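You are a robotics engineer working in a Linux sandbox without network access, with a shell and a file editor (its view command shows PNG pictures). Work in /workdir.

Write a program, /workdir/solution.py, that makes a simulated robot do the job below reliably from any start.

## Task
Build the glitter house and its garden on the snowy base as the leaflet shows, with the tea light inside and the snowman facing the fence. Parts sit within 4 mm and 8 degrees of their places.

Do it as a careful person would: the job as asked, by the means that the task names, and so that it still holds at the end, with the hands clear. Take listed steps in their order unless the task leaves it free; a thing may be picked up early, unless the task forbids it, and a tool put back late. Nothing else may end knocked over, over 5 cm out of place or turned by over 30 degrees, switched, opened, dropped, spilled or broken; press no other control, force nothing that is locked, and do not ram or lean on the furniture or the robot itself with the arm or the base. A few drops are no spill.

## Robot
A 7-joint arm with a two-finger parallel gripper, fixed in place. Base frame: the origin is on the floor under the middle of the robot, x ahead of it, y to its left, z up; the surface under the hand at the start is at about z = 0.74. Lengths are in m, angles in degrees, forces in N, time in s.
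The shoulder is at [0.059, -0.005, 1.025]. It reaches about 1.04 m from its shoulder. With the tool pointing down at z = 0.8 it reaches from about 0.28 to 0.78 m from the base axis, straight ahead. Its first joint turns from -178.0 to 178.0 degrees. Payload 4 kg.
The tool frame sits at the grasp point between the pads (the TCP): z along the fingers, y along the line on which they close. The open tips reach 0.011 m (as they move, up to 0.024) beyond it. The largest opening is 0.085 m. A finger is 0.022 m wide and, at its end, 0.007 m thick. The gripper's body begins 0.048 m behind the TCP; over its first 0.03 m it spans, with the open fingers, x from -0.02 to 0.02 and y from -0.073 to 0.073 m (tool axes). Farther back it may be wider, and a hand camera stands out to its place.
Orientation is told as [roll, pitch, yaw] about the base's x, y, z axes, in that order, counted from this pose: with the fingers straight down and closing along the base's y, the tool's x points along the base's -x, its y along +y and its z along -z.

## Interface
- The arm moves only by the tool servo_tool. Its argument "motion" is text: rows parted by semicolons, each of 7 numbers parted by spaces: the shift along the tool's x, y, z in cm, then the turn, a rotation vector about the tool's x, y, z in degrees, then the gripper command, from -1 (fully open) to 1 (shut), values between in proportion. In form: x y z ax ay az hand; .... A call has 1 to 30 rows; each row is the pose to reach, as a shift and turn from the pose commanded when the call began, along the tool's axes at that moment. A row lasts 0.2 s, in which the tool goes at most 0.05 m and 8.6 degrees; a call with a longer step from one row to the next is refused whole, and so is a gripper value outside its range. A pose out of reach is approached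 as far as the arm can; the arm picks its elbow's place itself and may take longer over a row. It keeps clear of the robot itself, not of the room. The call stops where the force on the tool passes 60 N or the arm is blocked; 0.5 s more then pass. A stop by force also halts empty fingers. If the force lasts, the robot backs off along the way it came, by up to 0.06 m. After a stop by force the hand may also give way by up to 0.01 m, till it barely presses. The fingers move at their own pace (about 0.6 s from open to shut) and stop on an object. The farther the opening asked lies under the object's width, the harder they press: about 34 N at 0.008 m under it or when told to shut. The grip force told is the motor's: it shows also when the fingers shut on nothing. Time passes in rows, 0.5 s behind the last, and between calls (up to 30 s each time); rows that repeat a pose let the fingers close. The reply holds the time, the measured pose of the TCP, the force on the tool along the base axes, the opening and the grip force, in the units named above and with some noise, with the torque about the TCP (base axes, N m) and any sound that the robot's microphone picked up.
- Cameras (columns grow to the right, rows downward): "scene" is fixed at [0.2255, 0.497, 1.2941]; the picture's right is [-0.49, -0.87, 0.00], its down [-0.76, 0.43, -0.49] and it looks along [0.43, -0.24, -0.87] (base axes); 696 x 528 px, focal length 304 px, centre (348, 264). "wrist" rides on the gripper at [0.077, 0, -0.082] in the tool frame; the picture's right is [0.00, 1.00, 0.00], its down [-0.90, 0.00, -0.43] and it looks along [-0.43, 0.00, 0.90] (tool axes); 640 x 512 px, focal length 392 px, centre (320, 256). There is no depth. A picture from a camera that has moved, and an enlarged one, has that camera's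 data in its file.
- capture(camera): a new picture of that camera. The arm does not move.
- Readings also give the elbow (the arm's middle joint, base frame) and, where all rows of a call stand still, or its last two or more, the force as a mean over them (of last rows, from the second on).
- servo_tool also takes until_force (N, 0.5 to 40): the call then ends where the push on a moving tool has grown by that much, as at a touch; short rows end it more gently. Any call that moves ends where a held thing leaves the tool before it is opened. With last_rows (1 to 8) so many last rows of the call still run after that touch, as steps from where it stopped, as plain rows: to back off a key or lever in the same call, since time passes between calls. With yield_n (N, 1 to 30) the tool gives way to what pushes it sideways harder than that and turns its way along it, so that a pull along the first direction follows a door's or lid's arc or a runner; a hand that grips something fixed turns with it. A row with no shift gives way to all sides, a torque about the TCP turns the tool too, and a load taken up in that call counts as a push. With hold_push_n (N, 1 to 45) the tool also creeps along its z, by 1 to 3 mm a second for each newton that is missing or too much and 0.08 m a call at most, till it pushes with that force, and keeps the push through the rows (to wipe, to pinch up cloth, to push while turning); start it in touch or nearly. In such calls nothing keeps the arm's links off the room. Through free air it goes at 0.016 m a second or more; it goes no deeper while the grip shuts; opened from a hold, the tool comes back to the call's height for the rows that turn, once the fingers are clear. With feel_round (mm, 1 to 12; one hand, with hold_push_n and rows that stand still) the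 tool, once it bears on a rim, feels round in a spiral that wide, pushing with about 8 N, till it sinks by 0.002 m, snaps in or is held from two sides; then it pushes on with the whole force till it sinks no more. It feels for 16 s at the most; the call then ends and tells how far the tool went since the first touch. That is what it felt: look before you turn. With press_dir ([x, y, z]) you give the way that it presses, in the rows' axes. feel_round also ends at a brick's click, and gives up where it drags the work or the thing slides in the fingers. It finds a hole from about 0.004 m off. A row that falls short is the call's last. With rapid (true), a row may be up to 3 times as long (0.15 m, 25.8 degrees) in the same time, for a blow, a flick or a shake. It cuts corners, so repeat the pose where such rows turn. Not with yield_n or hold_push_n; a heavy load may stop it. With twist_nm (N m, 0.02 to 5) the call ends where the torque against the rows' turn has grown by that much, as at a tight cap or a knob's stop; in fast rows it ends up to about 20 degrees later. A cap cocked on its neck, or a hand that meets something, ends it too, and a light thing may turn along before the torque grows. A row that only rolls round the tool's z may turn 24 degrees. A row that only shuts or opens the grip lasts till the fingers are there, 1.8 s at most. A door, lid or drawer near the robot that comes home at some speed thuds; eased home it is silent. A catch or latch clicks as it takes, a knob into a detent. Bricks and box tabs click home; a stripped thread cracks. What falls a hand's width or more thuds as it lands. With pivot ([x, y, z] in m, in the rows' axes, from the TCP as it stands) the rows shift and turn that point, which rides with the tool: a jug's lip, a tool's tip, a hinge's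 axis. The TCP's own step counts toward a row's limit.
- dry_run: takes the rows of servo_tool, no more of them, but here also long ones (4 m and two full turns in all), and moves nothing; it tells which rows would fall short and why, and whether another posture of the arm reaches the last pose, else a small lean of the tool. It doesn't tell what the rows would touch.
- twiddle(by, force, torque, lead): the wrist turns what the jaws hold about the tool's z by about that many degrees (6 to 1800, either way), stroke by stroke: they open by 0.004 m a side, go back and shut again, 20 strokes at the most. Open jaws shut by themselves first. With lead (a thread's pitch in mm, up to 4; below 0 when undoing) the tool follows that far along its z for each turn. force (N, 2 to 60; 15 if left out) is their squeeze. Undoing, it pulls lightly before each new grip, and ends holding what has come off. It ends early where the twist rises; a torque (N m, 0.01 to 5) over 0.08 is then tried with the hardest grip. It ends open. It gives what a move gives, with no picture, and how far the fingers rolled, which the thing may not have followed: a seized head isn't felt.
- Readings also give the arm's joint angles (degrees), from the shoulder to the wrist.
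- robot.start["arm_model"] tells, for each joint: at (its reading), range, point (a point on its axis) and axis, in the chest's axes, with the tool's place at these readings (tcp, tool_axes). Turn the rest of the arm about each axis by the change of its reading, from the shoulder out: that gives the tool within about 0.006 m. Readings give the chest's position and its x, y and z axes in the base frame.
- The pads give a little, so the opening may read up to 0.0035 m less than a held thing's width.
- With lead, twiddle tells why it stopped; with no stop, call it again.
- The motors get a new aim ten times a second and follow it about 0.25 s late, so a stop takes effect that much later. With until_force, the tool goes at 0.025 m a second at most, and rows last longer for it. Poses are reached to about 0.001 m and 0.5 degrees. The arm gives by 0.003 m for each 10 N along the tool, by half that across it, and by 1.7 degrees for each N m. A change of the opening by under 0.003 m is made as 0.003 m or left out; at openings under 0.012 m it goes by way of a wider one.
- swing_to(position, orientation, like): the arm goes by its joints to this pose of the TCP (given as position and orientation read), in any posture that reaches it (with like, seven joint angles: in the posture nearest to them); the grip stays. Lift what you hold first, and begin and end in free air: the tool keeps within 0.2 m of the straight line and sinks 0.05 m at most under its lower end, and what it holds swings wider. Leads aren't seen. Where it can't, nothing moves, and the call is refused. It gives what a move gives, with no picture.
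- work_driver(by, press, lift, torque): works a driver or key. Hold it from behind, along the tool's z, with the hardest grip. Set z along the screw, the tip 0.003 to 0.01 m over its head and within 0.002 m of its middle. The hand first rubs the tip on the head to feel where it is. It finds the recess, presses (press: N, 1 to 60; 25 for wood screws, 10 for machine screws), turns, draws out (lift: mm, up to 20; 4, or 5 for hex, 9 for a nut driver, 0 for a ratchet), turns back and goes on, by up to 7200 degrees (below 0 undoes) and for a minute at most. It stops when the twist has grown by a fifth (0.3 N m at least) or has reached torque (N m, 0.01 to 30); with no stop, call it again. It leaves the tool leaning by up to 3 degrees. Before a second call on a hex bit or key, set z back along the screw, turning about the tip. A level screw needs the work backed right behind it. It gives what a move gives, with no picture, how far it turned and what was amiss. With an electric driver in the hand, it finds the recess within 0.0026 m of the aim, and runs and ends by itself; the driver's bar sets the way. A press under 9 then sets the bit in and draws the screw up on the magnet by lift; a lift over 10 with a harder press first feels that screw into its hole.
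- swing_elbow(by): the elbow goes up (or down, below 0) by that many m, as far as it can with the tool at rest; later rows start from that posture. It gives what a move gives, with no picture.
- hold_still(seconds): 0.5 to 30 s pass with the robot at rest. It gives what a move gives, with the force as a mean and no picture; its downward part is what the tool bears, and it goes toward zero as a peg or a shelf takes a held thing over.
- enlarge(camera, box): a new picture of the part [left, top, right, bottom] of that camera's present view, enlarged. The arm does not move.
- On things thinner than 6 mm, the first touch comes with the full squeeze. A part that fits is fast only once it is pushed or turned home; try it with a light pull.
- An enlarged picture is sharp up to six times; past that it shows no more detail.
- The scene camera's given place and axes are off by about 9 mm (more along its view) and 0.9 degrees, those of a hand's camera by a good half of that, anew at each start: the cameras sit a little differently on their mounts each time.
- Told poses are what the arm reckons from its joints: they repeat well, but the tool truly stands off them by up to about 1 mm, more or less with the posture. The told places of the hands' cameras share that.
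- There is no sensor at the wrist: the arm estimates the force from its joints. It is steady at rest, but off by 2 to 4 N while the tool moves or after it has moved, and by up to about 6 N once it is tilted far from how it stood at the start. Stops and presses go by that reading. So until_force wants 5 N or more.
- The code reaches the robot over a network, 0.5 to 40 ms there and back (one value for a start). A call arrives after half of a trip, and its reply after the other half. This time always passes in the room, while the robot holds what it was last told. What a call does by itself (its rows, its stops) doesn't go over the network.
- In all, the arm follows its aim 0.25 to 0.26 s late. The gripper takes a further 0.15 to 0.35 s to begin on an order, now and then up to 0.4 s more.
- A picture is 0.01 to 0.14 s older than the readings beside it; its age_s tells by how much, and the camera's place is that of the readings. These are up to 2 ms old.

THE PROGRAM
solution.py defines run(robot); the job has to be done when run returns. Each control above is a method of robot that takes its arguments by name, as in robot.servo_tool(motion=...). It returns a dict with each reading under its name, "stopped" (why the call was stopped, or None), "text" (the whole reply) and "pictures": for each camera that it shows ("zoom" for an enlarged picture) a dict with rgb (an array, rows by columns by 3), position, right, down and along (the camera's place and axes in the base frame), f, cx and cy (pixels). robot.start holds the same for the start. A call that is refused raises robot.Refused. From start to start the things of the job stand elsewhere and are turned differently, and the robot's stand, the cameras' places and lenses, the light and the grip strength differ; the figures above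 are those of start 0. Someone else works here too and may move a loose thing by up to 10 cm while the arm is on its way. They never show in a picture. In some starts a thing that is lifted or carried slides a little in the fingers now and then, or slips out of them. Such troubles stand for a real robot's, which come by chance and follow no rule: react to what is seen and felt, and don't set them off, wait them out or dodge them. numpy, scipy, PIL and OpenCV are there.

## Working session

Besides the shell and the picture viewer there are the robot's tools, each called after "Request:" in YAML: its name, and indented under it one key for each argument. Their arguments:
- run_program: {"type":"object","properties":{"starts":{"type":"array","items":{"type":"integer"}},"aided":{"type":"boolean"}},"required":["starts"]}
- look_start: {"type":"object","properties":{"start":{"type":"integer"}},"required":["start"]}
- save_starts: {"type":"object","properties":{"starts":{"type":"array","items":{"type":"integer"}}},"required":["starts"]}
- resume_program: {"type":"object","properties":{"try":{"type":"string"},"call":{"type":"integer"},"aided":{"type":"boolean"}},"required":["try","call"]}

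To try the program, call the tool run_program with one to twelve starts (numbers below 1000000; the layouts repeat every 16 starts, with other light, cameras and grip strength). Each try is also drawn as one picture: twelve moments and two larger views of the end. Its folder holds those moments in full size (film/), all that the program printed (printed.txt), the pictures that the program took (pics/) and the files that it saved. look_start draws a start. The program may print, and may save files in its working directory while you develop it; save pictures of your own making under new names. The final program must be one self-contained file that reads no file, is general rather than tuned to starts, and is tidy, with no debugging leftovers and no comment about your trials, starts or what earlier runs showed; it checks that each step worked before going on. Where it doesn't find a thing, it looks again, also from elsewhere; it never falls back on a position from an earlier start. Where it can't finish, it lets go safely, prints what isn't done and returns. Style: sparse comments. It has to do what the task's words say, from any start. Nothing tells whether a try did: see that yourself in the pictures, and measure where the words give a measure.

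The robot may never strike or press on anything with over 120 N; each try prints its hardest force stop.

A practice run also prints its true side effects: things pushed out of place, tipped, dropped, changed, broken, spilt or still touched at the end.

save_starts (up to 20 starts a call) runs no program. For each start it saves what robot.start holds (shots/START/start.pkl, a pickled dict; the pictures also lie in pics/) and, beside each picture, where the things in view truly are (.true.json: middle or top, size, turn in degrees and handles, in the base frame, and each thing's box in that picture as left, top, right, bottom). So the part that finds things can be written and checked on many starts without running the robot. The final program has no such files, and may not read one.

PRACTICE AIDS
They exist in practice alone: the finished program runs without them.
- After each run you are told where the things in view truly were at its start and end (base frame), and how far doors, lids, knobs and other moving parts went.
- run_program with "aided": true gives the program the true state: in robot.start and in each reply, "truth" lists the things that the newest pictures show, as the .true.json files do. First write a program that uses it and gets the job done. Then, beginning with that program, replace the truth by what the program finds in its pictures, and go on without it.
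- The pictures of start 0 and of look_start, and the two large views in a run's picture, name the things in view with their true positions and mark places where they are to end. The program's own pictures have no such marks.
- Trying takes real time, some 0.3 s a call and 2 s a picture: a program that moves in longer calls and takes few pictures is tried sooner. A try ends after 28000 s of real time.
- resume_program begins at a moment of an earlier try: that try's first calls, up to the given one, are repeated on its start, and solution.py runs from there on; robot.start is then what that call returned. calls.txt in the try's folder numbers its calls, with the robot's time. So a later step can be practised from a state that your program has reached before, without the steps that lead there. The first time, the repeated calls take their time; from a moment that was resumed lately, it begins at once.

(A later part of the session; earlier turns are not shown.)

```bash
cd /workdir; cat src/e_bench.py src/f_plan.py
```

```text
# ---------------------------------------------------------------- what stands where

class Relief:
    """The heights over the table in 1 mm cells, widened by each of several margins."""
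    MARGINS = (1.5, 4, 8, 14)
    SIZE = 1300

    def __init__(self, bench, things):
        self.corner = bench.corner
        boards, others = np.zeros((self.SIZE,) * 2, np.float32), bench.clutter.copy()
        for thing in things:
            flat = thing.name in ('base', 'rack')
            for piece in thing.shape.pieces[:1] if flat else thing.shape.pieces:
                self.draw(boards if flat else others, piece, thing.pose)
        self.maps, done = [], 0
        for margin in self.MARGINS:
            for k in range(done, int(margin)):
                kernel = cv2.getStructuringElement(cv2.MORPH_CROSS if k % 2 else cv2.MORPH_RECT, (3, 3))
                boards, others = cv2.dilate(boards, kernel), cv2.dilate(others, kernel)
            done = int(margin)
            self.maps.append(np.maximum(np.maximum(boards, 0) + 0.4 * MM, (others + margin * MM) * (others > 0)))

    def cells(self, points):
        return np.clip(((points[:, :2] - self.corner[:2]) / MM).astype(int), 0, self.SIZE - 1)

    def draw(self, heights, piece, frame):
        cells = self.cells(apply(frame, piece.corners))
        patch = tuple(slice(a, b + 1) for a, b in zip(cells.min(0), cells.max(0)))
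        normals = piece.planes[:, :3] @ frame[:3, :3].T + 1e-9 * Z
        offsets = piece.planes[:, 3] + normals @ (self.corner - frame[:3, 3])
        z = -((np.mgrid[patch].transpose(1, 2, 0) + 0.5) * MM @ normals[:, :2].T + offsets) / normals[:, 2]
        top, bottom = z[..., normals[:, 2] > 0].min(2), z[..., normals[:, 2] < 0].max(2)
        heights[patch] = np.maximum(heights[patch], np.where(top > bottom, top, 0))

    def rise(self, points, grade=-1):
        """How far the points must go up to be clear by the margin of this grade."""
        return (self.maps[grade][tuple(self.cells(points).T)] + self.corner[2] - points[:, 2]).max()

    def crowding(self, points):
        """A cost that grows as the points come nearer to things."""
        for grade, cost in ((3, 0), (2, 0.4), (1, 1.5), (0, 5)):
            if self.rise(points, grade) <= 0:
                return cost
        return np.inf


class Bench:
    """The table and all that is known to stand on it."""
    GOOD = 0.42  # least product of fitting borders and fitting colours

    def __init__(self, base):
        self.base, self.rack, self.leaflet = Thing('base', BASE, base), None, None
        self.parts = [Thing(name, SHAPES[name], None) for name, _, _ in STEPS]
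        self.lost = set(self.parts)
        self.corner = base[:3, 3] - Relief.SIZE * MM / 2 * (X + Y)
        self.clutter = np.zeros((Relief.SIZE,) * 2, np.float32)
        self.top = None

    @property
    def level(self):
        return self.base.pose[2, 3]

    def things(self, but=()):
        known = [self.base, self.rack, self.leaflet] + [part for part in self.parts if part not in self.lost]
        return [thing for thing in known if thing is not None and thing not in but]

    def relief(self, but=()):
        self.corner[2] = self.level
        return Relief(self, self.things(but))

    def places(self, around=None, half=0.65, step=4 * MM, beyond=0.0):
        """Points on the table top, or on the base or rack where these cover it."""
        points = grid(self.base.pose[:2, 3] if around is None else around, half, step)
        points = points[(points @ self.top[:, :2].T + self.top[:, 2]).max(1) < beyond]
        points = np.c_[points, np.full(len(points), self.level)]
        for thing in filter(None, (self.base, self.rack)):
            over = abs(apply(inverse(thing.pose), points))[:, :2] < thing.shape.corners.max(0)[:2]
            points[over.all(1), 2] = self.level + BOARD
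        return points

    def map_top(self, views):
        """Outlines the table by its green."""
        points = grid(self.base.pose[:2, 3], 0.65, 5 * MM)
        points, side = np.c_[points, np.full(len(points), self.level)], round(len(points) ** 0.5)
        green = np.max([colour_at(view, 'table', view.project(points)) for view in views], axis=0)
        green = ndimage.binary_opening(green.reshape(side, side) > 0.6, iterations=3).ravel()
        self.top = ConvexHull(np.vstack([points[green], self.base.cloud])[:, :2]).equations

    def map_clutter(self, views):
        """Marks the room that no picture shows to be free, where unknown things stand."""
        masks = []
        for view in views:
            strange = (likeness(view.tints, 'table') < 0.1) * view.without(self.things(), 4)
            strange = cv2.morphologyEx(strange.astype(np.float32), cv2.MORPH_OPEN, np.ones((3, 3)))
            masks.append(np.dstack([strange, (1 - strange) * view.without([], 6)]))
        places = self.places(step=3 * MM, beyond=-8 * MM)
        cells = np.clip(((places - self.corner)[:, :2] / MM).astype(int), 0, Relief.SIZE - 1)
        self.clutter[:] = 0
        for height in np.arange(5, 120, 10) * MM:
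            strange, free = sum(sample(mask, view.project(places + height * Z)) for view, mask in zip(views, masks)).T
            filled = (strange > 0.9) & (free < 0.1)
            places, cells = places[filled], cells[filled]
            self.clutter[tuple(cells.T)] = height + 5 * MM
        self.clutter = cv2.erode(cv2.dilate(self.clutter, np.ones((15, 15))), np.ones((13, 13)))

    def match(self, thing, views, play, reaches=(5, 3, 2, 1.5), but=()):
        others = self.things(but)
        play = np.multiply(play, (1, 1, 1, 1, 1, thing.shape.folds < 24 or thing.tilt > 20))
        return fit(thing, views, others, play, reaches) * agreement(thing, views, others)

    def confirm(self, thing, views, play, least=GOOD):
        """Corrects a thing's pose if it is seen about where it was."""
        before = thing.local
        seen = self.match(thing, views, play) >= least
        if not seen:
            thing.local = before
        return seen

    def best(self, thing, views, guesses, play, reaches, but=()):
        """The best match that comes of any guess, and its pose."""
        best, frame = 0, None
        for guess in guesses:
            trial = Thing(thing.name, thing.shape, guess)
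            likely = self.match(trial, views, play, reaches, but=[thing, *but])
            if likely > best:
                best, frame = likely, trial.pose
            if best > 0.75:
                break
        return best, frame

    def find_leaflet(self, views):
        """Finds the leaflet that stands behind the base; without it, it counts as clutter."""
        places = self.places(half=0.36, step=12 * MM, beyond=0.1) * (1, 1, 0) + self.level * Z
        guesses = hunt(LEAFLET, views, [view.free for view in views], places, attitudes(LEAFLET), 4, demand=0.3)
        trials = [Thing('leaflet', LEAFLET, guess) for guess in guesses]
        trials = [trial for trial in trials if fit(trial, views, [], (50, 50, 0, 0, 0, 8), (20, 50, 30, 14, 8, 5, 3)) > 0.3]
        self.leaflet = max(trials, key=lambda trial: agreement(trial, views, []), default=None)

    def racked(self):
        return [part for part in self.parts if part.holder is self.rack is not None and part not in self.lost]

    def find_rack(self, views, places=None):
        """Finds the rack together with its panels: among `places`, or else where it was."""
        if self.rack is None:
            load = list(zip(RACKED, RACK_SLOTS))
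        else:
            load = [(part.name, part.local) for part in self.racked()]
        shape = Shape(RACK.pieces + [Piece(piece.colour, apply(slot, piece.corners) / MM)
                                     for name, slot in load for piece in SHAPES[name].pieces], spacing=5)
        but = [self.rack] + self.racked()
        if places is None:
            guesses, reaches = [self.rack.pose], (5, 3, 2)
        else:
            masks = [view.without(self.things(but)) for view in views]
            places = np.c_[places[:, :2], np.full(len(places), self.level)]
            guesses, reaches = hunt(shape, views, masks, places, attitudes(shape), 4), (10, 6, 4, 3)
        likely, frame = self.best(Thing('rack', shape, None), views, guesses, (8, 8, 0, 0, 0, 4), reaches, but)
        if likely < self.GOOD:
            return False
        if self.rack is None:
            self.rack = Thing('rack', RACK, frame)
            for name, slot in load[::-1]:
                part = next(part for part in self.parts if part.name == name and part in self.lost)
                part.put(frame @ slot, self.rack)
                self.lost.remove(part)
        self.rack.put(frame)
        return True

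    def slots(self, but):
        """The empty slots of the rack and of the base, each with its holder."""
        slots = [(slot, self.rack) for slot in RACK_SLOTS if self.rack]
        slots += [(seat_of(name, socket), self.base) for name, socket, _ in STEPS if SHAPES[name].panel]
        taken = [part.pose[:3, 3] for part in self.parts if part not in self.lost and part is not but]
        return [(slot, holder) for slot, holder in slots
                if all(norm((holder.pose @ slot)[:3, 3] - place) > 0.015 for place in taken)]

    def find(self, part, views, places, fallen=True, least=GOOD):
        """Looks for a part among `places`, standing or lying."""
        shape = part.shape
        masks = [view.without(self.things([part, self.base, self.rack]), 1) for view in views]
        if shape.panel:
            guesses = [Thing(part.name, shape, slot, holder) for slot, holder in self.slots(part)]
            guesses = [guess.pose for guess in guesses if agreement(guess, views, self.things([part])) > 0.5]
        else:
            guesses = hunt(shape, views, masks, places, attitudes(shape), 6)
        likely, frame = self.best(part, views, guesses, (5, 5, 0, 0, 0, 10), (6, 4, 3, 2))
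        if fallen and likely < 0.7:
            guesses = hunt(shape, views, masks, places, attitudes(shape, fallen=True), 8)
            lying = self.best(part, views, guesses, (5, 5, 4, 10, 10, 10), (8, 6, 4, 3, 2, 2))
            likely, frame = lying if lying[0] > likely + 0.05 else (likely, frame)
        if likely >= least:
            part.put(frame)
            self.lost.discard(part)
        return likely >= least


def turn_to_nose(snowman, views):
    """Turns the snowman's model so that its nose lies on orange; says whether the nose was seen."""
    nose = snowman.shape.pieces[-1].skin(0.7 * MM)[0]
    frames = [snowman.pose @ spin(yaw) for yaw in range(0, 360, 6)]
    scores = np.zeros(len(frames))
    for view in views:
        for k, frame in enumerate(frames):
            places = apply(frame, nose)
            seen = cast(view.eye, unit(places - view.eye), [Thing('', snowman.shape, frame)] + view.hand)[2] == 'carrot'
            red, green, blue = (sample(view.rgb, view.project(places[seen])) * view.camera.gain * (1.12, 1, 1.1)).T
            scores[k] += np.clip(np.minimum((red - green) / 15, (green - blue) / 20), 0, 1).sum() / len(nose)
    if scores.max() > 0.15:
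        snowman.put(frames[scores.argmax()], snowman.holder)
    return scores.max() > 0.15


# ---------------------------------------------------------------- choosing grips and ways

class Planner:
    def __init__(self, arm, bench):
        self.arm, self.bench = arm, bench

    def strain(self, tool, opening, relief):
        """The cost of having the hand at a pose: for its lean, reach, last joint and room."""
        lean, slack = angle(tool[:3, 2], -Z), self.arm.slack(shifted(tool, 0.09 * Z))
        inner = norm((self.arm.wrist(tool) - self.arm.shoulder)[:2])
        if lean > 72 or slack < 0.01 or inner < 0.2:
            return np.inf
        cost = (lean / 25) ** 1.5 + max(0.03 - slack, 0) * 40 + max(0.3 - inner, 0) * 20
        cost += max(abs(self.arm.winding(tool) + 180) - 155, 0) / 40
        return cost + relief.crowding(apply(tool, hand_cloud(round(opening / MM))))

    def best_goal(self, local, opening, goals, relief):
        """The cheapest of the goals for a part that sits so in the hand: (cost, index)."""
        back = inverse(local)
        return min((self.strain(goal @ back, opening, relief) + extra, k) for k, (goal, extra) in enumerate(goals))

    def grasp(self, part, goals, shunned):
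        """The best hold for taking a part to one of the goals, and the part's turn for it; or None."""
        relief, options = self.bench.relief([part]), []
        if part.shape.folds == 24 and part.tilt > 15:
            axis = part.pose[:3, 2]
            level = unit(np.cross(Z, axis))
            part.put(pose(part.pose[:3, 3], np.c_[np.cross(level, axis), level, axis]), part.holder)
        for k, twin in enumerate(part.shape.twins(np.eye(4)) if part.shape.folds == 24 else [np.eye(4)]):
            for hold in holds(part.shape):
                tool = part.pose @ twin @ hold.tool
                if abs(tool[2, 1]) < 0.2 and tool[2, 2] < -0.3:
                    extra = 10 * abs(tool[2, 1]) + sum(1.5 for other in shunned if gap(other, tool)[1] < 12)
                    least = sum((angle(frame[:3, 2], -Z) / 25) ** 1.5 for frame in (tool, goals[0][0] @ hold.tool))
                    options.append((hold.cost + extra + least, hold.cost + extra, hold, twin, tool))
        best, choice, placing = np.inf, None, {}
        for least, cost, hold, twin, tool in sorted(options, key=lambda option: option[0]):
            if least >= best:
                break
            cost += self.strain(tool, hold.opening, relief)
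            if cost < best:
                if hold not in placing:
                    placing[hold] = self.best_goal(inverse(hold.tool), hold.opening, goals, relief)
                there, k = placing[hold]
                cost += there + abs(self.arm.winding(goals[k][0] @ hold.tool) - self.arm.winding(tool)) / 600
                if cost < best:
                    best, choice = cost, (hold, twin)
        return choice

    def stopovers(self, part):
        """Free places where a part can be stood up, to be gripped afresh."""
        if part.shape.panel:
            return [(twin, 0) for slot, holder in self.bench.slots(part)
                    for twin in (holder.pose @ slot, holder.pose @ slot @ spin(180))]
        relief, goals = self.bench.relief([part]), []
        room = np.c_[np.vstack([circle(r, 16) for r in np.linspace(0, part.shape.radius + 0.01, 4)]), np.full(64, 0.002)]
        places = [place for place in self.bench.places(step=0.03, beyond=-0.05)
                  if place[2] == self.bench.level and relief.rise(place + room) < 0]
        ease = [abs(norm((place - self.arm.shoulder)[:2]) - 0.56) * 10 + norm(place - part.middle) * 3 for place in places]
        for k in np.argsort(ease)[:5]:
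            goals += [(spin(yaw, places[k]), ease[k]) for yaw in range(0, 360, 30)]
        return goals

    def route(self, goal, load, relief):
        """Up, over and down to the goal, at the lowest height that keeps hand and load clear."""
        arm = self.arm
        points = hand_cloud(round(max(arm.opening, arm.asked) / MM))
        if load is not None:
            points = np.vstack([points, apply(load.local, load.shape.cloud)])
        start, goal = arm.pose, arm.within_reach(goal, 0.008)
        lowest = min(start[2, 3], goal[2, 3])
        middle = (start[:3, 3] + goal[:3, 3]) / 2
        detours = [None] + [middle + unit((arm.shoulder - middle) * (1, 1, 0)) * by for by in (0.08, 0.16)]
        routes = []
        for detour in detours:
            over = arm.line(start, goal, 0.02, unwind=True)
            if detour is not None:
                bulge = np.sin(np.linspace(0, np.pi, len(over) + 1))[1:]
                over = [shifted(p, (detour - middle) * b) for p, b in zip(over, bulge)]
            height = lowest
            for _ in range(6):
                raised = [arm.within_reach(shifted(p, max(height - p[2, 3], 0) * Z), 0.008) for p in [start] + over]
                needed = max(p[2, 3] + rise for p in raised if (rise := relief.rise(apply(p, points))) > 0) \
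                    if any(relief.rise(apply(p, points)) > 0 for p in raised) else None
                if needed is None:
                    routes.append((height + 0.03 * len(routes), raised))
                    break
                height = max(needed, height) + 3 * MM
            if routes and height < self.bench.level + 0.2:
                break
        if not routes:
            raise Setback('no clear way')
        raised = min(routes, key=lambda route: route[0])[1]
        return (arm.line(start, raised[0], 0.015) + raised + raised[-1:] + arm.line(raised[-1], goal, 0.02))
```

```bash
cd /workdir; cat src/g_job.py
```

```text
# ---------------------------------------------------------------- the job

class Builder:
    def __init__(self, robot):
        self.robot, self.arm, self.camera = robot, Arm(robot), Camera()
        self.bench = self.planner = self.load = None
        self.survey_views = []

    # ---- looking

    def look(self):
        picture = self.robot.capture(camera='wrist')['pictures']['wrist']
        return View(picture, self.camera, self.arm.pose, self.arm.opening)

    def look_high(self, tool):
        """A picture from high above the table, where nothing stands in the way."""
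        self.arm.follow([self.arm.within_reach(p) for p in self.arm.line(self.arm.pose, tool, 0.04, unwind=True)])
        return self.look()

    def look_at(self, place, turned, distance, pitch=10):
        """A picture of a place, with the hand turned so far against the arm's plane."""
        tool = self.arm.within_reach(view_pose(place, self.arm.bearing(place) + turned, pitch, distance))
        self.travel(self.clear_of(tool))
        return self.look()

    def sweep(self, bearing, level, turns, radius=0.58):
        for by in turns:
            place = np.r_[self.arm.shoulder[:2], level] + turn(Z, bearing + by) @ X * radius
            yield self.look_high(view_pose(place, bearing + by - 15, 10, 0.42))

    def find_base(self):
        """Finds the base in the room camera's picture, or else by sweeping the hand camera round."""
        arm, level = self.arm, TABLE_GUESS
        scene = View(self.robot.start['pictures']['scene'], Camera())
        hints = [frame[:3, 3] for frame, likely in spot_base(scene, level, (0.2, 0), 0.8) if likely > 0.55]
        hints += [np.r_[arm.shoulder[:2], level] + turn(Z, by) @ X * 0.56 for by in (45, 20, -5, -30, -55, -80, 70, 95)]
        for place in hints:
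            try:
                arm.swing(arm.within_reach(view_pose(place, arm.bearing(place) - 25, 12, 0.38)))
            except self.robot.Refused:
                continue
            view = self.look()
            frame, likely = spot_base(view, level, place, 0.2)[0]
            if likely > 0.45:
                frame, share = fit_base([view], frame, (9, 7, 5, 4, 3), calibrate=True)
                if share > 0.4:
                    return frame, view
        raise Setback('the base was not found')

    def calibrate(self, views, reaches):
        self.bench.base.local, share = fit_base(views, self.bench.base.pose, reaches, calibrate=True)
        for view in views:
            view.refresh()
        return share

    def survey(self):
        frame, view = self.find_base()
        bench = self.bench = Bench(frame)
        self.planner = Planner(self.arm, bench)
        bearing = self.arm.bearing(frame[:3, 3])
        views = [view, *self.sweep(bearing, bench.level, (30, 10, -12, -34, -54))]
        balance(views)
        self.calibrate(views, (9, 7, 5, 4, 3, 2))
        bench.map_top(views)
        bench.find_leaflet(views)
        bench.map_clutter(views)
        middle = bench.base.pose[:3, 3] + BOARD * Z
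        views += [self.look_at(middle, turned, distance, pitch)
                  for turned, distance, pitch in ((-190, 0.27, 18), (-100, 0.24, 8), (-20, 0.24, -12))]
        if self.calibrate(views, (5, 4, 3, 2, 2)) < 0.5:
            raise Setback('the hand camera could not be calibrated on the base')
        for radius in (0.42, 0.72, None):
            if bench.rack is None:
                bench.find_rack(views, bench.places(step=0.01))
            places = bench.places()
            for part in sorted(bench.lost, key=lambda part: (-part.shape.radius, part.name)):
                if not part.shape.panel:
                    bench.find(part, views, places, fallen=False, least=0.28)
            if not bench.lost or radius is None:
                break
            self.travel(shifted(self.arm.pose, 0.15 * Z))
            views += self.sweep(bearing, bench.level, (45, 20, -5, -30, -55, -75), radius)
            bench.map_top(views)
        bench.map_clutter(views)
        turn_to_nose(next(part for part in bench.parts if part.name == 'snowman'), views)

    def recheck_base(self, view):
        """Refits the base in a picture; says whether it is where it was."""
        bench = self.bench
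        frame, share = fit_base([view], bench.base.pose, (4, 3, 2, 2), bench.things([bench.base]))
        if share > 0.45:
            bench.base.put(frame)
        return share > 0.45

    def refind_base(self):
        bench = self.bench
        for turned in (-25, -90, -160):
            view = self.look_at(bench.base.pose[:3, 3], turned, 0.36)
            for frame, _ in spot_base(view, bench.level, bench.base.pose[:2, 3], 0.25):
                before = bench.base.pose
                bench.base.put(frame)
                bench.base.put(fit_base([view], frame, (8, 6, 4), bench.things([bench.base]))[0])
                if self.recheck_base(view):
                    return
                bench.base.put(before)
        raise Setback('the base was not found again')

    def search(self, part, views):
        """Looks for a part that is not where it was: first close by, then all over the table."""
        bench = self.bench
        racked = part in bench.racked()
        around = self.arm.pose[:3, 3] if part.local is None else part.middle
        around = np.r_[around[:2], bench.level]
        if not racked:
            part.holder, part.local = None, None if part.local is None else part.pose
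            bench.lost.add(part)
        for turned in (-30, -120, -210):
            views = views + [self.look_at(around, turned, 0.3)]
            if len(views) < 2:
                continue
            if racked and bench.find_rack(views, bench.places(bench.rack.pose[:2, 3], 0.13, 6 * MM)):
                racked = False
                if bench.confirm(part, views, (1, 1, 0, 0, 0, 1)):
                    return
            if not racked and bench.find(part, views, bench.places(around, 0.16)):
                return
        self.travel(shifted(self.arm.pose, 0.1 * Z))
        views = list(self.sweep(self.arm.bearing(bench.base.pose[:3, 3]), bench.level, (35, 15, -5, -25, -45, -65)))
        if not bench.find(part, views, bench.places(step=5 * MM), least=0.3):
            raise Setback('it was not found')

    def recheck(self, part, view, least):
        """Refits a part, and the rack that holds it; says whether it is about where it was."""
        bench = self.bench
        if part in bench.racked():
            return bench.find_rack([view]) and bench.confirm(part, [view], (0.7, 0.7, 0, 0, 0, 0.7), least)
        return bench.confirm(part, [view], (4, 4, 0, 0, 0, 6) if part.tilt < 1 else (4, 4, 0.7, 3, 3, 6), least)

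    # ---- moving

    def points(self):
        hand = hand_cloud(round(max(self.arm.opening, self.arm.asked) / MM))
        return hand if self.load is None else np.vstack([hand, apply(self.load.local, self.load.shape.cloud)])

    def clear_of(self, tool):
        """The pose raised as far as needed to be well clear of everything."""
        return shifted(tool, max(self.bench.relief([self.load]).rise(apply(tool, self.points())) + MM, 0) * Z)

    def lose(self):
        part, self.load = self.load, None
        part.put(part.pose)
        self.bench.lost.add(part)
        raise Setback('it slipped out of the fingers')

    def go(self, poses, **options):
        """Follows poses; a stop is a setback unless it was asked for."""
        arm = self.arm
        stopped = arm.follow(poses, **options)
        if self.load is not None:
            shut = arm.squeeze < 1.5 if self.load.shape.soft else arm.opening < arm.asked + MM
            if shut or 'left the tool' in (stopped or ''):
                self.lose()
        if stopped and 'until_force' not in options:
            raise Setback(stopped)
        return stopped

    def travel(self, goal):
        self.go(self.planner.route(goal, self.load, self.bench.relief([self.load])))
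        self.arm.raise_elbow()

    def feel(self, goal, step=6 * MM, force=8):
        """Moves slowly to a pose; says whether something stopped the hand short of it."""
        stopped = self.go(self.arm.line(self.arm.pose, goal, step), until_force=force)
        return bool(stopped) and gap(self.arm.pose, goal)[0] > 1.5 * MM

    def lift(self, by):
        self.go(self.arm.line(self.arm.pose, shifted(self.arm.pose, by * Z), 4 * MM))

    def settle(self, goal):
        """Takes out what a longer move has left over."""
        for _ in range(3):
            distance, degrees = gap(self.arm.pose, goal)
            if distance < 0.25 * MM and degrees < 0.25 or self.feel(goal):
                break

    # ---- picking

    def approach(self, part, goals, shunned):
        """Brings the open hand over the part and makes sure of its pose; returns the hold and the part's turn."""
        least = Bench.GOOD
        for _ in range(5):
            choice = self.planner.grasp(part, goals, shunned)
            if choice is None:
                return None
            hold, twin = choice
            before = part.pose
            self.arm.asked = hold.opening
            self.travel(self.clear_of(before @ twin @ hold.tool))
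            view = self.look()
            if not self.recheck(part, view, least):
                self.search(part, [view])
                least *= 0.7
            elif part.name == 'snowman' and part.tilt < 20:
                self.find_face(part, [view])
            distance, degrees = gap(before, part.pose)
            if distance < 4 * MM and degrees < 7 and gap(self.arm.pose, view.hand[0].pose)[0] < MM:
                return choice
        raise Setback('it does not stay put')

    def find_face(self, snowman, views):
        for turned in (-90, -210, -330, None):
            before = snowman.pose
            if turn_to_nose(snowman, views):
                self.bench.confirm(snowman, views, (1, 1, 0, 0, 0, 5), 0.2)
                if gap(before, snowman.pose)[1] < 7:
                    snowman.put(before)
                return
            if turned is not None:
                views.append(self.look_at(snowman.middle, turned, 0.2, 18))
        raise Setback('its nose was not seen')

    def close_on(self, part, hold):
        """Closes the fingers: firmly on rigid parts, by feel on the trees."""
        arm, width = self.arm, hold.grip.width
        if not part.shape.soft:
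            arm.fingers(max(width - 5 * MM, 0))
            return arm.squeeze > 8 and arm.asked + MM < arm.opening < width + 2.5 * MM
        asked = width + (4.5 * np.sin(np.radians(abs(hold.tilt))) - 1.7) * MM
        for _ in range(6):
            arm.fingers(asked)
            if arm.squeeze > 5.5:
                return True
            step = np.clip((8 - arm.squeeze) / 4, 0.7, 1.6) * MM
            arm.fingers(asked + 5 * MM)
            asked -= step
        return False

    def pick(self, part, hold, twin):
        arm = self.arm
        tool = part.pose @ twin @ hold.tool
        self.settle(pose(np.r_[tool[:2, 3], arm.pose[2, 3]], tool[:3, :3]))
        if self.feel(tool):
            raise Setback('the fingers met something on the way down')
        if not self.bench.confirm(part, [self.look()], (2, 2, 0, 0, 0, 1), 0.22):
            raise Setback('it is not between the fingers')
        tool = part.pose @ twin @ hold.tool
        self.settle(tool)
        if not self.close_on(part, hold):
            raise Setback('the fingers did not get hold of it')
        along = apply(inverse(arm.pose), tool[:3, 3]) * (1, 0, 1)
        part.holder, part.local = arm, pose(along) @ inverse(hold.tool)
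        self.load, self.hold = part, hold
        self.lift(0.016)

    # ---- placing

    def measure_load(self, view, doubt=False):
        """Finds how the part sits in the fingers, in case it has slid or turned."""
        part, y = self.load, self.arm.pose[:3, 1]
        others, across = self.bench.things([part]), unit(np.cross(y, Z))
        pads = apply(self.arm.pose, apply(inverse(self.hold.tool), self.hold.grip.centre))
        about, start = pose(pads, np.c_[across, y, np.cross(across, y)]), part.pose
        swing, roll = 0.4 if part.shape.panel and not doubt else 3, 4 if part.name == 'snowman' else 0.5

        def trial(down, swung):
            part.put(shifted(about, -down * MM * Z) @ pose(rot=turn(Y, swung)) @ inverse(about) @ start, self.arm)
            share = fit(part, [view], others, (0.5, 0.3, 3, roll, swing, roll), (7, 4, 3, 2, 1.5), about)
            return share, explained(part, view, others), part.local

        share, area, local = trial(0, 0)
        if share < 0.55 or doubt:
            trials = [trial(down, swung) for down in (0, 8) for swung in (0, -12, 12, -30, 30, -55, 55)]
            best = max(trials, key=lambda result: result[0] * result[1])
            if best[0] > max(share, 0.5) and best[1] > 1.15 * area:
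                share, area, local = best
        part.local = local
        if share < 0.3:
            part.put(start, self.arm)

    def put_in(self, make_goals, side):
        """Carries the part to the best of its goals and lowers it in by feel."""
        arm, part, bench = self.arm, self.load, self.bench
        cost, k = self.planner.best_goal(part.local, self.hold.opening - 3 * MM, make_goals(), bench.relief([part]))
        if cost == np.inf:
            raise Setback('there is no room for the hand')

        def tool(height, aside=0):
            return shifted(make_goals()[k][0] @ inverse(part.local), height * Z + aside)

        def look(doubt=False):
            view = self.look()
            self.measure_load(view, doubt)
            return self.recheck_base(view)

        for _ in range(4):
            self.travel(self.clear_of(tool(DEPTH + 0.012, side)))
            if not look():
                self.refind_base()
            elif gap(arm.pose, tool(0))[1] < 8 and norm((arm.pose - tool(0, side))[:2, 3]) < 8 * MM:
                break
        if arm.pose[2, 3] > tool(DEPTH + 0.022)[2, 3]:
            self.settle(tool(arm.pose[2, 3] - tool(0)[2, 3], side))
            if self.feel(tool(DEPTH + 0.008, side)):
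                self.lift(0.008)
            look()
        for along, across in ((0, 0), (0, 0), (2, 0), (-2, 0), (4, 0), (-4, 0), (0, 1.5), (0, -1.5)):
            aside = (np.cross(arm.pose[:3, 1], Z) * along + arm.pose[:3, 1] * across) * MM
            self.settle(tool(DEPTH + 3 * MM, aside))
            self.feel(tool(-0.7 * MM, aside), 1.5 * MM, 6 if part.shape.soft else 8)
            look()
            if arm.pose[2, 3] < tool(4.5 * MM)[2, 3]:
                return make_goals()[k][0]
            self.lift(tool(DEPTH + 6 * MM)[2, 3] - arm.pose[2, 3])
            look(doubt=True)
        raise Setback('it does not go in')

    def let_go(self):
        part, self.load = self.load, None
        part.put(part.pose)
        self.arm.fingers(self.hold.opening - 3 * MM)
        self.go(self.arm.line(self.arm.pose, self.arm.within_reach(self.clear_of(self.arm.pose), 0.008), 0.012))

    def sits(self, part, seat, views):
        """Whether the pictures show the part in its seat."""
        bench, goal = self.bench, self.bench.base.pose @ seat
        if not bench.confirm(part, views, (1.5, 1.5, 4, 3, 3, 3), 0.3):
            return False
        distance, degrees = part.off(goal)
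        if distance > 3 * MM or degrees > 6:
            return False
        part.put(min(part.shape.twins(goal), key=lambda twin: gap(twin, part.pose)[1]), bench.base)
        return True

    def install(self, part, seat, side, shunned):
        """Takes one part to its seat, by way of a stopover if no hold serves both ends."""
        bench = self.bench
        if part in bench.lost:
            self.search(part, [])

        def seats():
            return [(twin, 0) for twin in part.shape.twins(bench.base.pose @ seat)]

        make_goals = seats
        choice = self.approach(part, seats(), shunned)
        if choice is None:
            stopovers, side = self.planner.stopovers(part), (0, 0)
            choice = stopovers and self.approach(part, stopovers, shunned)
            make_goals = stopovers.copy
        if not choice:
            raise Setback('the hand has no room or reach to take it')
        hold, twin = choice
        shunned.append(part.pose @ twin @ hold.tool)
        self.pick(part, hold, twin)
        goal = self.put_in(make_goals, bench.base.pose[:3, :2] @ side * MM)
        self.let_go()
        part.put(goal)
        if make_goals is not seats:
            return False
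        views = [self.look()]
        self.recheck_base(views[0])
        winding = self.arm.winding(self.arm.pose)
        views.append(self.look_at(part.middle, winding + (60 if winding < -180 else -60), 0.19, 0))
        return self.sits(part, seat, views)

    def put_down(self):
        """Frees the hand after a setback."""
        if self.load is not None:
            goals = self.planner.stopovers(self.load)
            try:
                self.put_in(goals.copy, np.zeros(3))
            except Setback:
                pass
        if self.load is not None:
            self.let_go()
        else:
            self.arm.fingers(max(self.arm.opening + 8 * MM, self.arm.asked))

    def build(self):
        self.survey()
        undone = []
        for part, (name, socket, side) in zip(self.bench.parts, STEPS):
            shunned = []
            for _ in range(4):
                try:
                    if self.install(part, seat_of(name, socket), side, shunned):
                        break
                except Setback as setback:
                    print(f'{name}: {setback}')
                    self.put_down()
            else:
                undone.append(name)
        self.travel(shifted(self.arm.pose, 0.1 * Z))
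        return undone


def run(robot):
    try:
        undone = Builder(robot).build()
    except Setback as setback:
        undone = [f'everything ({setback})']
    print('Not in place: ' + ', '.join(undone) if undone else 'The house and its garden are built.')
```

```bash
cd /workdir; ls runs; cat dev/show.sh; dev/show.sh 012_start30 0 140 | cut -c1-170
```

```text
002_start0
003_start0
004_start13
005_start6
006_start1
006_start14
006_start17
006_start24
006_start30
006_start8
007_start1
007_start24
008_start10
008_start3
008_start5
008_start9
009_start10
010_start15
010_start17
010_start2
010_start24
010_start3
010_start30
010_start5
010_start9
012_start17
012_start24
012_start3
012_start30
013_start17
014_start17
014_start3
014_start30
015_start17
015_start30
#!/bin/sh
# show.sh run [from] [n]: compact dev log
grep -v 'touch F\|moved \[-\?[01]\.. -\?0\.. -\?[01]\..\] \[-\?[01]\.. -\?[01]\.. -\?[01]\..\]' /workdir/runs/$1/dev.txt | sed 's/ yaw / y/; s/ tilt / t/; s/ y0.0//; s/ t0.0\/0//' | cut -c1-150 | tail -n +${2:-1} | head -n ${3:-100}
calib 0.83 [0.3 -1.4 -1.2] y-0.1
calib 0.82 [0.9 0.1 0.5] y-0.1
survey #19 16s mount [-5.7 1.1 -6.8] lost [] leaflet True
tea light #23 t=56 q 0.70 lean 0 wind -221 grip [0 0 19] cost 0.0 [0.3 0.2 0.5]
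   close True q 0.69 32.0/36.4/37.0 16.7N [0.3 0.2 0.5]
      #35 STOP stopped in row 9: the held thing left the tool; the commanded pose is  F [-3.0 -1.3 -0.7]
   !put_in: it slipped out of the fingers
   search #41 cpu 2 q 0.20 [0.1 -0.4 1.1] t93.4/93
   confirm fails tea light 0.32
   search #66 cpu 10 q 0.17 [59.5 -8.8 -4.4] t126.9/93
tea light #66 t=137 q 0.17 None [59.5 -8.8 -4.4] t126.9/93
tea light #66 t=137 q 0.17 None [59.5 -8.8 -4.4] t126.9/93
tea light #67 t=143 q 0.17 None [59.5 -8.8 -4.4] t126.9/93
tea light #67 t=143 q 0.17 None [59.5 -8.8 -4.4] t126.9/93
tea light #68 t=145 q 0.17 None [59.5 -8.8 -4.4] t126.9/93
tea light #68 t=145 q 0.17 None [59.5 -8.8 -4.4] t126.9/93
window gable #73 t=160 q 0.74 lean 0 wind -109 grip [0 0 74] cost 0.0 [1.6 -0.4 1.0] y0.4
   close True q 0.74 0.0/2.9/3.0 25.3N [1.4 -0.1 -0.0] y-0.2
   load #85 s 0.83/0.83 moved [-0.1 1.8 1.6] [1.0 0.0 0.4] err [2.0 0.9 2.1] y0.3 t0.8/0
   in #95 off 1.9 0.3
   sits True q 0.70 [1.3 -0.2 -0.0] y0.9
low wall #102 t=194 q 0.80 lean 20 wind -100 grip [10 0 44] cost 2.5 [1.0 0.2 1.0] y0.2
   close True q 0.73 0.0/2.9/3.0 25.6N [1.2 0.1 -0.0] y0.4 t0.0/1
   load #114 s 0.45/0.51 moved [-9.2 0.3 3.7] [0.3 12.1 0.1] err [2.5 2.1 4.1] y0.1 t12.2/0
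   load #156 s 0.86/0.93 moved [5.4 0.4 2.0] [0.2 -6.5 -0.0] err [1.9 0.0 3.9] y-0.2 t6.5/12
   load #163 s 0.92/0.92 moved [1.0 -0.3 -2.0] [0.2 -1.4 0.2] err [1.4 -0.5 2.6] y0.1 t1.3/6
   !put_in: it does not go in
   load #205 s 0.92/0.92 moved [-2.3 0.0 0.3] [0.0 2.9 -0.2] err [-0.1 -1.3 7.2] y-0.9 t2.8/1
   load #231 s 0.47/0.90 moved [-32.4 -0.0 16.5] [0.8 55.0 0.1] err [7.6 5.7 10.7] y-1.7 t55.1/4
   load #240 s 0.72/0.85 moved [-38.7 0.1 16.7] [0.2 53.4 -0.4] err [21.4 22.3 1.7] y-1.7 t60.4/49
   !put_in: it does not go in
   confirm fails low wall 0.22
   !search: it was not found
   !approach: it was not found
   !search: it was not found
   !search: it was not found
low wall #315 t=476 q 0.79 lean 0 wind -114 grip [10 0 44] cost 0.5 [1.7 0.6 1.0] y0.4
   close True q 0.74 0.0/2.9/3.0 26.1N [1.5 0.3 -0.0] y-0.5
   load #347 s 0.87/0.90 moved [-20.3 -0.3 7.2] [0.3 28.3 -0.0] err [5.5 4.3 2.5] y0.6 t28.5/1
   load #354 s 0.84/0.92 moved [-34.7 -1.1 22.9] [-0.3 53.0 -0.3] err [14.7 14.0 11.0] y0.3 t52.7/29
   load #361 s 0.90/0.92 moved [-10.1 -0.4 14.7] [-0.0 29.7 -0.2] err [17.8 17.3 10.4] y1.4 t74.0/37
   load #369 s 0.90/0.93 moved [-2.5 -0.4 2.0] [-0.3 11.4 0.2] err [18.7 18.3 5.5] y6.2 t85.1/38
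   load #377 s 0.86/0.92 moved [-2.4 -0.0 7.3] [0.0 10.2 -0.2] err [19.2 19.0 4.6] y-12.1 t93.9/36
   base? #382 False [7.5 4.9 0.5] y0.4
   load #384 s 0.00/0.80 moved [-0.8 0.2 6.4] [-0.0 9.4 -0.4] err [22.0 22.2 -1.9] y-1.9 t103.8/55
   base? #384 False [7.5 4.9 0.5] y0.4
   base? #390 False [7.5 4.9 0.5] y0.4
   base? #392 False [7.5 4.9 0.5] y0.4
   !put_in: it does not go in
   !put_in: there is no room for the hand
low wall #401 t=562 q 0.64 lean 52 wind -4 grip [-10 0 44] cost 0.5 [8.8 8.6 4.5] y1.1 t101.9/73
   close True q 0.46 0.0/2.9/3.0 26.0N [8.5 7.3 4.5] y1.3 t101.9/73
   load #414 s 0.86/0.86 moved [-0.1 0.3 3.8] [-0.1 0.0 -0.0] err [-0.7 -1.6 -7.2] y0.5 t0.3/175
   load #419 s 0.72/0.72 moved [-0.1 0.2 2.4] [0.1 -0.0 0.2] err [0.2 -1.9 -5.5] y0.3 t0.2/175
   load #440 s 0.80/0.83 moved [-0.4 -0.1 2.7] [0.2 0.3 0.1] err [0.1 -2.0 -1.0] y1.0 t0.4/175
   load #454 s 0.73/0.81 moved [-24.6 -0.4 25.4] [0.3 55.8 -0.9] err [0.8 -0.1 11.9] y0.8 t55.6/175
   load #471 s 0.85/0.90 moved [-22.2 -0.4 14.3] [-0.6 53.2 -0.6] err [6.3 4.4 8.1] y1.7 t53.6/130
   !put_in: it does not go in
   load #474 s 0.83/0.83 moved [-0.0 0.4 2.2] [0.0 -0.0 -0.3] err [-6.3 8.5 1.6] y1.9 t0.1/76
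   base? #474 False [1.4 -0.3 0.5] y-0.2
   base? #480 False [1.3 -0.2 0.5] y-0.3
   base? #486 False [1.4 -0.1 0.5] y-0.3
   base? #492 False [1.0 -0.2 0.5] y-0.3
   base? #502 False [1.3 -0.1 0.5] y-0.3
   base? #507 False [1.3 -0.1 0.5] y-0.3
   base? #509 False [1.3 -0.1 0.5] y-0.3
   base? #514 False [1.3 -0.1 0.5] y-0.3
   base? #516 False [1.3 -0.1 0.5] y-0.3
   base? #521 False [1.3 -0.1 0.5] y-0.3
   base? #523 False [1.3 -0.1 0.5] y-0.3
   base? #528 False [1.3 -0.1 0.5] y-0.3
   base? #530 False [1.3 -0.1 0.5] y-0.3
   base? #535 False [1.3 -0.1 0.5] y-0.3
   base? #537 False [1.3 -0.1 0.5] y-0.3
   base? #542 False [1.3 -0.1 0.5] y-0.3
   base? #544 False [1.3 -0.1 0.5] y-0.3
   base? #549 False [1.3 -0.1 0.5] y-0.3
   base? #551 False [1.3 -0.1 0.5] y-0.3
   load #556 s 0.85/0.85 moved [0.0 0.2 8.2] [0.3 0.0 0.1] err [-6.2 8.1 10.1] y-0.9 t0.5/79
   base? #556 False [1.3 -0.1 0.5] y-0.3
   base? #558 False [1.3 -0.1 0.5] y-0.3
   !put_in: it does not go in
low wall #564 t=769 q 0.45 lean 1 wind -294 grip [0 0 44] cost 0.0 [1.3 0.6 14.3] y-0.9 t0.7/59
   close True q 0.37 0.0/2.9/3.0 25.4N [1.5 -1.0 14.3] y0.4 t0.7/58
   load #575 s 0.86/0.86 moved [0.1 -0.3 -2.0] [0.4 0.0 0.4] err [1.3 0.5 12.1] y0.2 t0.2/59
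   load #581 s 0.91/0.91 moved [-0.0 1.0 0.8] [0.9 0.0 -0.1] err [1.7 0.8 12.9] y0.5 t1.1/58
   load #586 s 0.86/0.91 moved [-22.9 -0.4 2.9] [-0.1 30.0 -0.1] err [8.2 7.7 11.3] y1.7 t30.2/61
   load #608 s 0.81/0.92 moved [-40.0 -1.5 10.5] [-1.4 52.9 0.3] err [23.2 22.9 1.8] y-69.1 t52.9/90
   load #615 s 0.89/0.90 moved [-6.4 -0.7 -3.7] [-1.1 9.4 0.0] err [24.7 25.0 -9.1] y-0.6 t53.7/98
   load #622 s 0.89/0.93 moved [-8.7 -0.5 8.9] [-0.4 11.5 0.4] err [28.6 29.2 -5.1] y-0.5 t64.3/99
   load #630 s 0.76/0.84 moved [-6.7 0.0 7.9] [-0.1 10.6 0.0] err [32.7 32.5 -5.1] y-2.2 t74.0/100
   !put_in: it does not go in
   !put_in: there is no room for the hand
low wall #634 t=835 q 0.75 lean 44 wind -182 grip [0 0 44] cost 0.0 [35.6 34.1 -2.0] y-87.7 t73.8/90
   confirm fails low wall 0.09
door gable #643 t=852 q 0.52 lean 0 wind -111 grip [0 0 82] cost 0.0 [1.6 -0.3 1.0] y-0.5
   close True q 0.50 0.0/2.9/3.0 25.5N [0.6 -0.3 -0.0] y-0.4 t0.0/1
   load #655 s 0.73/0.73 moved [0.1 0.3 2.1] [0.1 -0.0 -0.4] err [0.5 -0.7 2.3] y-0.7 t0.2/0
   base? #655 False [-23.9 58.6 0.5] y-0.4
   load #660 s 0.73/0.73 moved [-0.0 -1.5 -0.0] [-0.9 0.0 -0.1] err [0.7 -0.8 2.5] y-0.8 t0.9/1
   load #663 s 0.74/0.74 moved [-0.0 -1.5 -0.6] [-1.0 -0.0 0.1] err [0.9 -0.2 1.9] y-0.9 t1.8/2
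   load #673 s 0.73/0.73 moved [-0.4 1.7 -0.6] [1.0 0.1 -0.2] err [1.0 -0.8 1.0] y-1.0 t0.8/2
   !put_in: it does not go in
   load #702 s 0.82/0.82 moved [-0.1 2.5 -0.2] [1.7 0.0 -0.4] err [0.3 0.4 2.0] y-1.1 t2.2/3
   base? #702 False [0.9 -0.4 0.5] y0.1
   base? #706 False [0.6 -0.1 0.5] y0.1
   base? #710 False [0.7 -0.2 0.5]
   base? #714 False [0.6 -0.1 0.5] y0.1
   base? #724 False [0.6 -0.1 0.5] y0.1
   base? #729 False [0.6 -0.1 0.5] y0.1
   base? #731 False [0.6 -0.1 0.5] y0.1
   base? #736 False [0.6 -0.1 0.5] y0.1
   base? #738 False [0.6 -0.1 0.5] y0.1
   base? #743 False [0.6 -0.1 0.5] y0.1
   base? #745 False [0.6 -0.1 0.5] y0.1
   base? #750 False [0.6 -0.1 0.5] y0.1
   base? #752 False [0.6 -0.1 0.5] y0.1
   base? #757 False [0.6 -0.1 0.5] y0.1
   in #757 off 4.6 0.2
door gable #763 t=1011 q 0.53 lean 0 wind -293 grip [0 0 82] cost 0.0 [1.8 -0.1 3.4] y-0.1 t0.2/0
   close True q 0.48 0.0/2.9/3.0 26.4N [2.3 -1.7 2.4] t0.2/1
   load #775 s 0.76/0.76 moved [0.3 -1.2 0.5] [-0.5 -0.1 -0.0] err [2.3 -0.6 3.0] y0.1 t0.4/1
   in #787 off 3.8 0.4
   sits True q 0.67 [1.3 -0.7 -0.0] y-0.9
roof #794 t=1047 q 0.92 lean 0 wind -146 grip [0 0 59] cost 0.0 [0.5 -0.8 0.5] y-0.2
   close True q 0.87 11.0/16.9/16.0 31.4N [0.5 -0.8 0.5] y-0.2
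   load #807 s 0.97/0.97 moved [-1.4 0.4 -16.6] [0.2 0.2 -0.1] err [0.2 -0.4 -0.6] y-0.1 t0.3/0
   in #812 off 0.7 0.6
   sits False q 0.33 [-3.3 -3.2 9.6] y3.4 t12.7/35
roof #819 t=1078 q 0.44 lean 6 wind -179 grip [0 0 59] cost 0.0 [-2.6 -3.0 9.2] y2.0 t16.2/35
   confirm fails roof 0.18
   confirm fails roof 0.32
   search #849 cpu 18 q 0.10 [345.8 -480.9 -50.5] y8.0 t121.1/35
roof #849 t=1137 q 0.10 None [345.8 -480.9 -50.5] y8.0 t121.1/35
roof #849 t=1137 q 0.10 None [345.8 -480.9 -50.5] y8.0 t121.1/35
roof #850 t=1144 q 0.10 None [345.8 -480.9 -50.5] y8.0 t121.1/35
roof #850 t=1144 q 0.10 None [345.8 -480.9 -50.5] y8.0 t121.1/35
blue tree #855 t=1157 q 0.83 lean 0 wind -95 grip [0 0 30] cost 0.0 [2.0 -0.6 1.0]
   close True q 0.71 16.1/18.5/18.8 10.3N [1.0 -0.7 -0.0]
   in #874 off 1.1 0.4
```

```bash
cd /workdir; grep -n -A22 '^snowman' runs/012_start24/dev.txt | cut -c1-170 | head -50; cat dev/calls.py; cat dev/h2.py; cat dev/rl.py
```

```text
70:snowman #307 t=436 q 0.62 lean 0 wind -136 grip [0 0 24] cost 0.0 [0.4 -0.2 1.9] yaw 1.6 tilt 0.0/0
71-   close True q 0.51 19.4/24.0/24.4 18.5N [-0.8 -0.1 0.9] yaw 1.8 tilt 0.0/0
72-   load #320 s 0.63/0.63 moved [0.0 0.1 -1.3] [0.2 0.6 2.2] err [-0.1 -0.3 0.3] yaw 4.5 tilt 0.6/0
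73-   load #325 s 0.77/0.77 moved [0.2 0.2 -0.1] [0.1 0.1 -0.1] err [-0.5 0.0 -0.2] yaw 4.1 tilt 0.2/1
74-      #329 touch F [0.2 0.5 -0.1]
75-   load #330 s 0.76/0.76 moved [-0.2 -0.1 -0.4] [-0.3 0.6 2.3] err [-0.1 0.4 -0.3] yaw 6.6 tilt 0.9/1
76-   load #332 s 0.79/0.79 moved [0.2 0.2 -0.3] [0.3 -0.1 -1.8] err [-0.6 -0.1 -0.5] yaw 4.8 tilt 0.7/1
77-      #336 touch F [-0.8 0.3 0.9]
78-   load #337 s 0.78/0.78 moved [-0.2 -0.1 -0.4] [-0.2 0.6 1.8] err [-0.8 0.3 -0.7] yaw 6.1 tilt 0.5/1
79-   load #339 s 0.78/0.78 moved [0.5 0.1 0.2] [0.3 -0.7 -1.6] err [-0.7 -0.4 -0.5] yaw 4.6 tilt 0.5/1
80-      #343 touch F [1.9 1.9 0.5]
81-   load #344 s 0.79/0.79 moved [-0.3 0.0 -0.1] [0.1 0.6 1.9] err [-1.2 -0.0 -1.2] yaw 6.3 tilt 0.7/1
82-   load #346 s 0.76/0.76 moved [-0.2 -0.1 0.2] [-0.0 0.7 -1.6] err [-1.1 -0.5 -0.4] yaw 4.6 tilt 1.3/0
83-      #350 touch F [-1.0 -0.2 0.0]
84-   load #351 s 0.75/0.75 moved [-0.5 -0.1 -0.5] [-0.1 1.1 1.0] err [-1.6 0.3 -0.9] yaw 5.6 tilt 1.0/1
85-   load #353 s 0.80/0.81 moved [0.3 -0.0 0.2] [-0.3 -0.4 -1.1] err [-1.6 0.2 -0.8] yaw 4.5 tilt 0.7/1
86-      #357 touch F [0.5 1.1 0.9]
87-   load #358 s 0.76/0.76 moved [-0.2 0.0 -0.1] [0.1 0.6 0.7] err [-1.9 0.1 -1.6] yaw 5.2 tilt 1.1/1
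88-   load #360 s 0.75/0.75 moved [-0.2 0.2 -0.0] [0.1 0.6 -0.9] err [-1.5 0.0 -0.9] yaw 4.3 tilt 1.5/0
89-      #364 touch F [-0.3 1.9 0.4]
90-   load #365 s 0.78/0.78 moved [-0.8 0.2 0.2] [0.4 1.8 1.0] err [-1.3 -0.3 -1.8] yaw 5.6 tilt 2.0/0
91-   load #367 s 0.71/0.71 moved [0.0 0.1 0.0] [0.1 0.1 0.2] err [-1.9 0.3 -1.0] yaw 5.7 tilt 2.1/0
92-      #371 touch F [-1.5 2.5 1.0]
--
103:snowman #393 t=539 q 0.67 lean 1 wind -69 grip [0 0 24] cost 0.0 [0.1 -0.7 0.2] yaw 0.3 tilt 0.8/0
104-   close True q 0.59 19.4/23.6/24.4 17.4N [0.3 -1.1 0.2] yaw 0.2 tilt 0.8/0
105-   load #404 s 0.67/0.67 moved [-0.1 0.3 -0.9] [1.6 0.8 0.1] err [1.8 -0.2 -0.3] yaw -0.5 tilt 1.6/1
106-   load #409 s 0.64/0.64 moved [0.2 -0.7 -0.1] [-0.8 0.1 1.1] err [1.3 -0.2 -1.2] yaw 0.7 tilt 0.8/2
107-   load #413 s 0.73/0.73 moved [-0.1 -0.2 -0.7] [-0.1 0.5 -0.2] err [1.9 -0.7 -1.4] yaw 0.2 tilt 0.6/3
108-   in #413 off 1.6 0.7
109-   sits True q 0.63 [0.1 -0.7 2.9] yaw 0.3 tilt 0.0/0
110-lamp post #421 t=576 q 0.80 lean 0 wind -192 grip [0 0 60] cost 0.0 [0.4 -0.3 1.4] yaw 0.0 tilt 0.0/0
111-   close True q 0.78 10.6/15.6/15.6 20.0N [0.1 -0.2 1.4] yaw 0.0 tilt 0.0/0
112-   load #433 s 0.95/0.95 moved [0.7 0.4 0.2] [0.3 -0.6 0.0] err [0.1 0.1 2.0] yaw 0.0 tilt 1.0/1
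113-   load #437 s 0.96/0.96 moved [0.1 0.1 -0.2] [0.1 0.1 0.0] err [-0.3 -0.4 1.2] yaw 0.0 tilt 0.2/1
114-   load #442 s 0.92/0.92 moved [0.6 0.0 -0.0] [0.0 -0.4 -0.0] err [0.1 -0.4 0.7] yaw 0.0 tilt 0.2/0
115-   in #442 off 0.9 0.2
116-   sits True q 0.75 [0.8 -0.2 2.4] yaw 0.0 tilt 0.0/0
117-fence #449 t=612 q 0.70 lean 0 wind -224 grip [0 0 22] cost 4.0 [0.9 0.0 1.4] yaw -0.0 tilt 0.0/0
118-   close True q 0.70 44.0/48.5/49.0 19.9N [1.1 0.2 1.4] yaw 0.1 tilt 0.0/0
119-   load #462 s 0.94/0.94 moved [1.0 -0.6 0.5] [0.0 -0.3 0.0] err [-0.5 0.0 1.5] yaw 0.3 tilt 0.4/0
120-   load #467 s 0.76/0.76 moved [-0.0 -0.1 -1.0] [0.1 0.3 -0.1] err [0.4 -1.1 1.0] yaw -0.0 tilt 0.5/0
121-   in #467 off 0.7 0.7
122-   sits True q 0.58 [0.2 -1.0 1.4] yaw 0.3 tilt 0.0/0
123-fence #475 t=649 q 0.53 lean 0 wind -138 grip [0 0 28] cost 1.2 [0.0 -0.9 1.4] yaw -0.1 tilt 0.0/0
124-   close True q 0.54 0.0/2.7/3.0 25.1N [-0.1 -0.8 1.4] yaw -0.1 tilt 0.0/0
125-   load #488 s 0.91/0.91 moved [-0.0 0.6 -1.0] [0.2 -0.0 -0.4] err [-0.3 -0.9 0.3] yaw -0.1 tilt 0.3/0
import sys,pickle,glob,numpy as np
C=pickle.load(open(sorted(glob.glob(f"/workdir/runs/{sys.argv[1]}*/calls.pkl"),key=len)[0],'rb')); name=sys.argv[4] if len(sys.argv)>4 else '?'
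for n,k,r,T,txt in C:
    if int(sys.argv[2])<=n<=int(sys.argv[3]):
        t=[u for u in T or [] if name in u['name']]; t=min(t,key=lambda u:np.linalg.norm(np.array(u['centre'])-(r['position'] or 0))) if t else None
        print(n,k[:5],r['time'],r['position'] and (np.array(r['position'])*1000).round(1).tolist(),r['contact_force'],r['opening'] and round(r['opening']*1000,1),r['finger_force'],(r['stopped'] or '')[15:45],t and ((np.array(t['centre'])*1000).round().astype(int).tolist(),t['tilt'],t['size'][2]),txt[:100])
from rl import *
R=Run(sys.argv[1]); ims=[]; H=int(os.environ.get('H',110)); sc=int(os.environ.get('S',1))
for a in sys.argv[2:]:
    n,name=a.split(':'); n=int(n); n=min(R.L,key=lambda k:abs(k-n)); v,th,tr=R.get(n)
    c=[u for u in tr if name in u['name']]; c=sorted(c,key=lambda u:norm(u['centre']-v.hand[0].pose[:3,3]))
    ts=sorted([x for x in th if name in x.name],key=lambda x:norm(x.middle-v.hand[0].pose[:3,3]))[:1]
    t=Thing('',SHAPES['present'],pose(np.array(c[0]['centre'])-.014*Z)) if c else ts[0]
    im=crop(v,draw(v,th,sc,ts or th[:1]),t,sc,H).copy(); im=cv2.resize(im,(2*H*sc,)*2) if im.size else np.zeros((2*H*sc,2*H*sc,3),np.uint8)
    cv2.putText(im,str(n),(3,14),0,.5,(255,255,255)); ims.append(im)
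show('a.png',tile(ims,int(os.environ.get('C',5))))
import sys,time,pickle,json,os; sys.path.insert(0,'/workdir/build')
from sol import *
from PIL import Image
np.set_printoptions(precision=1,suppress=True,linewidth=200)
NAMES={'battery tea light':'tea light','picket fence':'fence','snowman figure':'snowman','model lamp post':'lamp post','tiny present':'present','red roof':'roof','snowy base':'base','wall stand':'rack'}
ALL=dict(SHAPES,base=BASE,rack=RACK,leaflet=LEAFLET)
class Run:
    def __init__(s,d):
        import glob
        s.d=sorted(glob.glob(f"/workdir/runs/{d}*"),key=len)[0]; L,m,g=pickle.load(open(s.d+'/views.pkl','rb'))
        s.L={l[0]:l for l in L}; s.P=sorted([(int(os.path.basename(f).split('_')[0]),f[:-5],json.load(open(f))) for f in glob.glob(s.d+'/pics/*_wrist.json')],key=lambda a:a[0]); s.cam=Camera(); s.cam.mount,s.cam.gain=m,g
    def get(s,n):
        _,tool,op,things,truth=s.L[n][:5]
        k=list(s.L).index(n)+1
        _,f,p=min(s.P,key=lambda a:norm(a[2]['position']-apply(tool,CAMERA_AT))//.001+abs(s.P.index(a)-k)*1e-3); p=dict(p)
        assert norm(p['position']-apply(tool,CAMERA_AT))<.002
        p['rgb']=np.array(Image.open(f+'.png').convert('RGB'))
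        return View(p,s.cam,tool,op),[Thing(a,ALL[a],b) for a,b in things],truth
def draw(v,things,sc=1,only=None):
    im=cv2.resize(np.clip(v.rgb*1.3,0,255).astype(np.uint8),None,fx=sc,fy=sc,interpolation=cv2.INTER_CUBIC)
    for t in only or things:
        p,n,c=outline(v,t,things)
        for u in v.project(apply(t.pose,p)): cv2.circle(im,tuple(((u+.5)*sc-.5).round().astype(int).tolist()),0,(255,255,0),-1)
    return im
def crop(v,im,t,sc,h=110):
    c=((v.project(t.middle)+.5)*sc).astype(int); im=cv2.copyMakeBorder(im,*[h*sc]*4,cv2.BORDER_CONSTANT); return im[c[1]:c[1]+2*h*sc,c[0]:c[0]+2*h*sc]
def show(name,im): Image.fromarray(np.clip(im,0,255).astype(np.uint8)).save('/workdir/pics/'+name)
def tile(ims,n):
    ims=list(ims); ims+=[ims[0]*0]*(-len(ims)%n); return np.vstack([np.hstack(ims[i:i+n]) for i in range(0,len(ims),n)])
```

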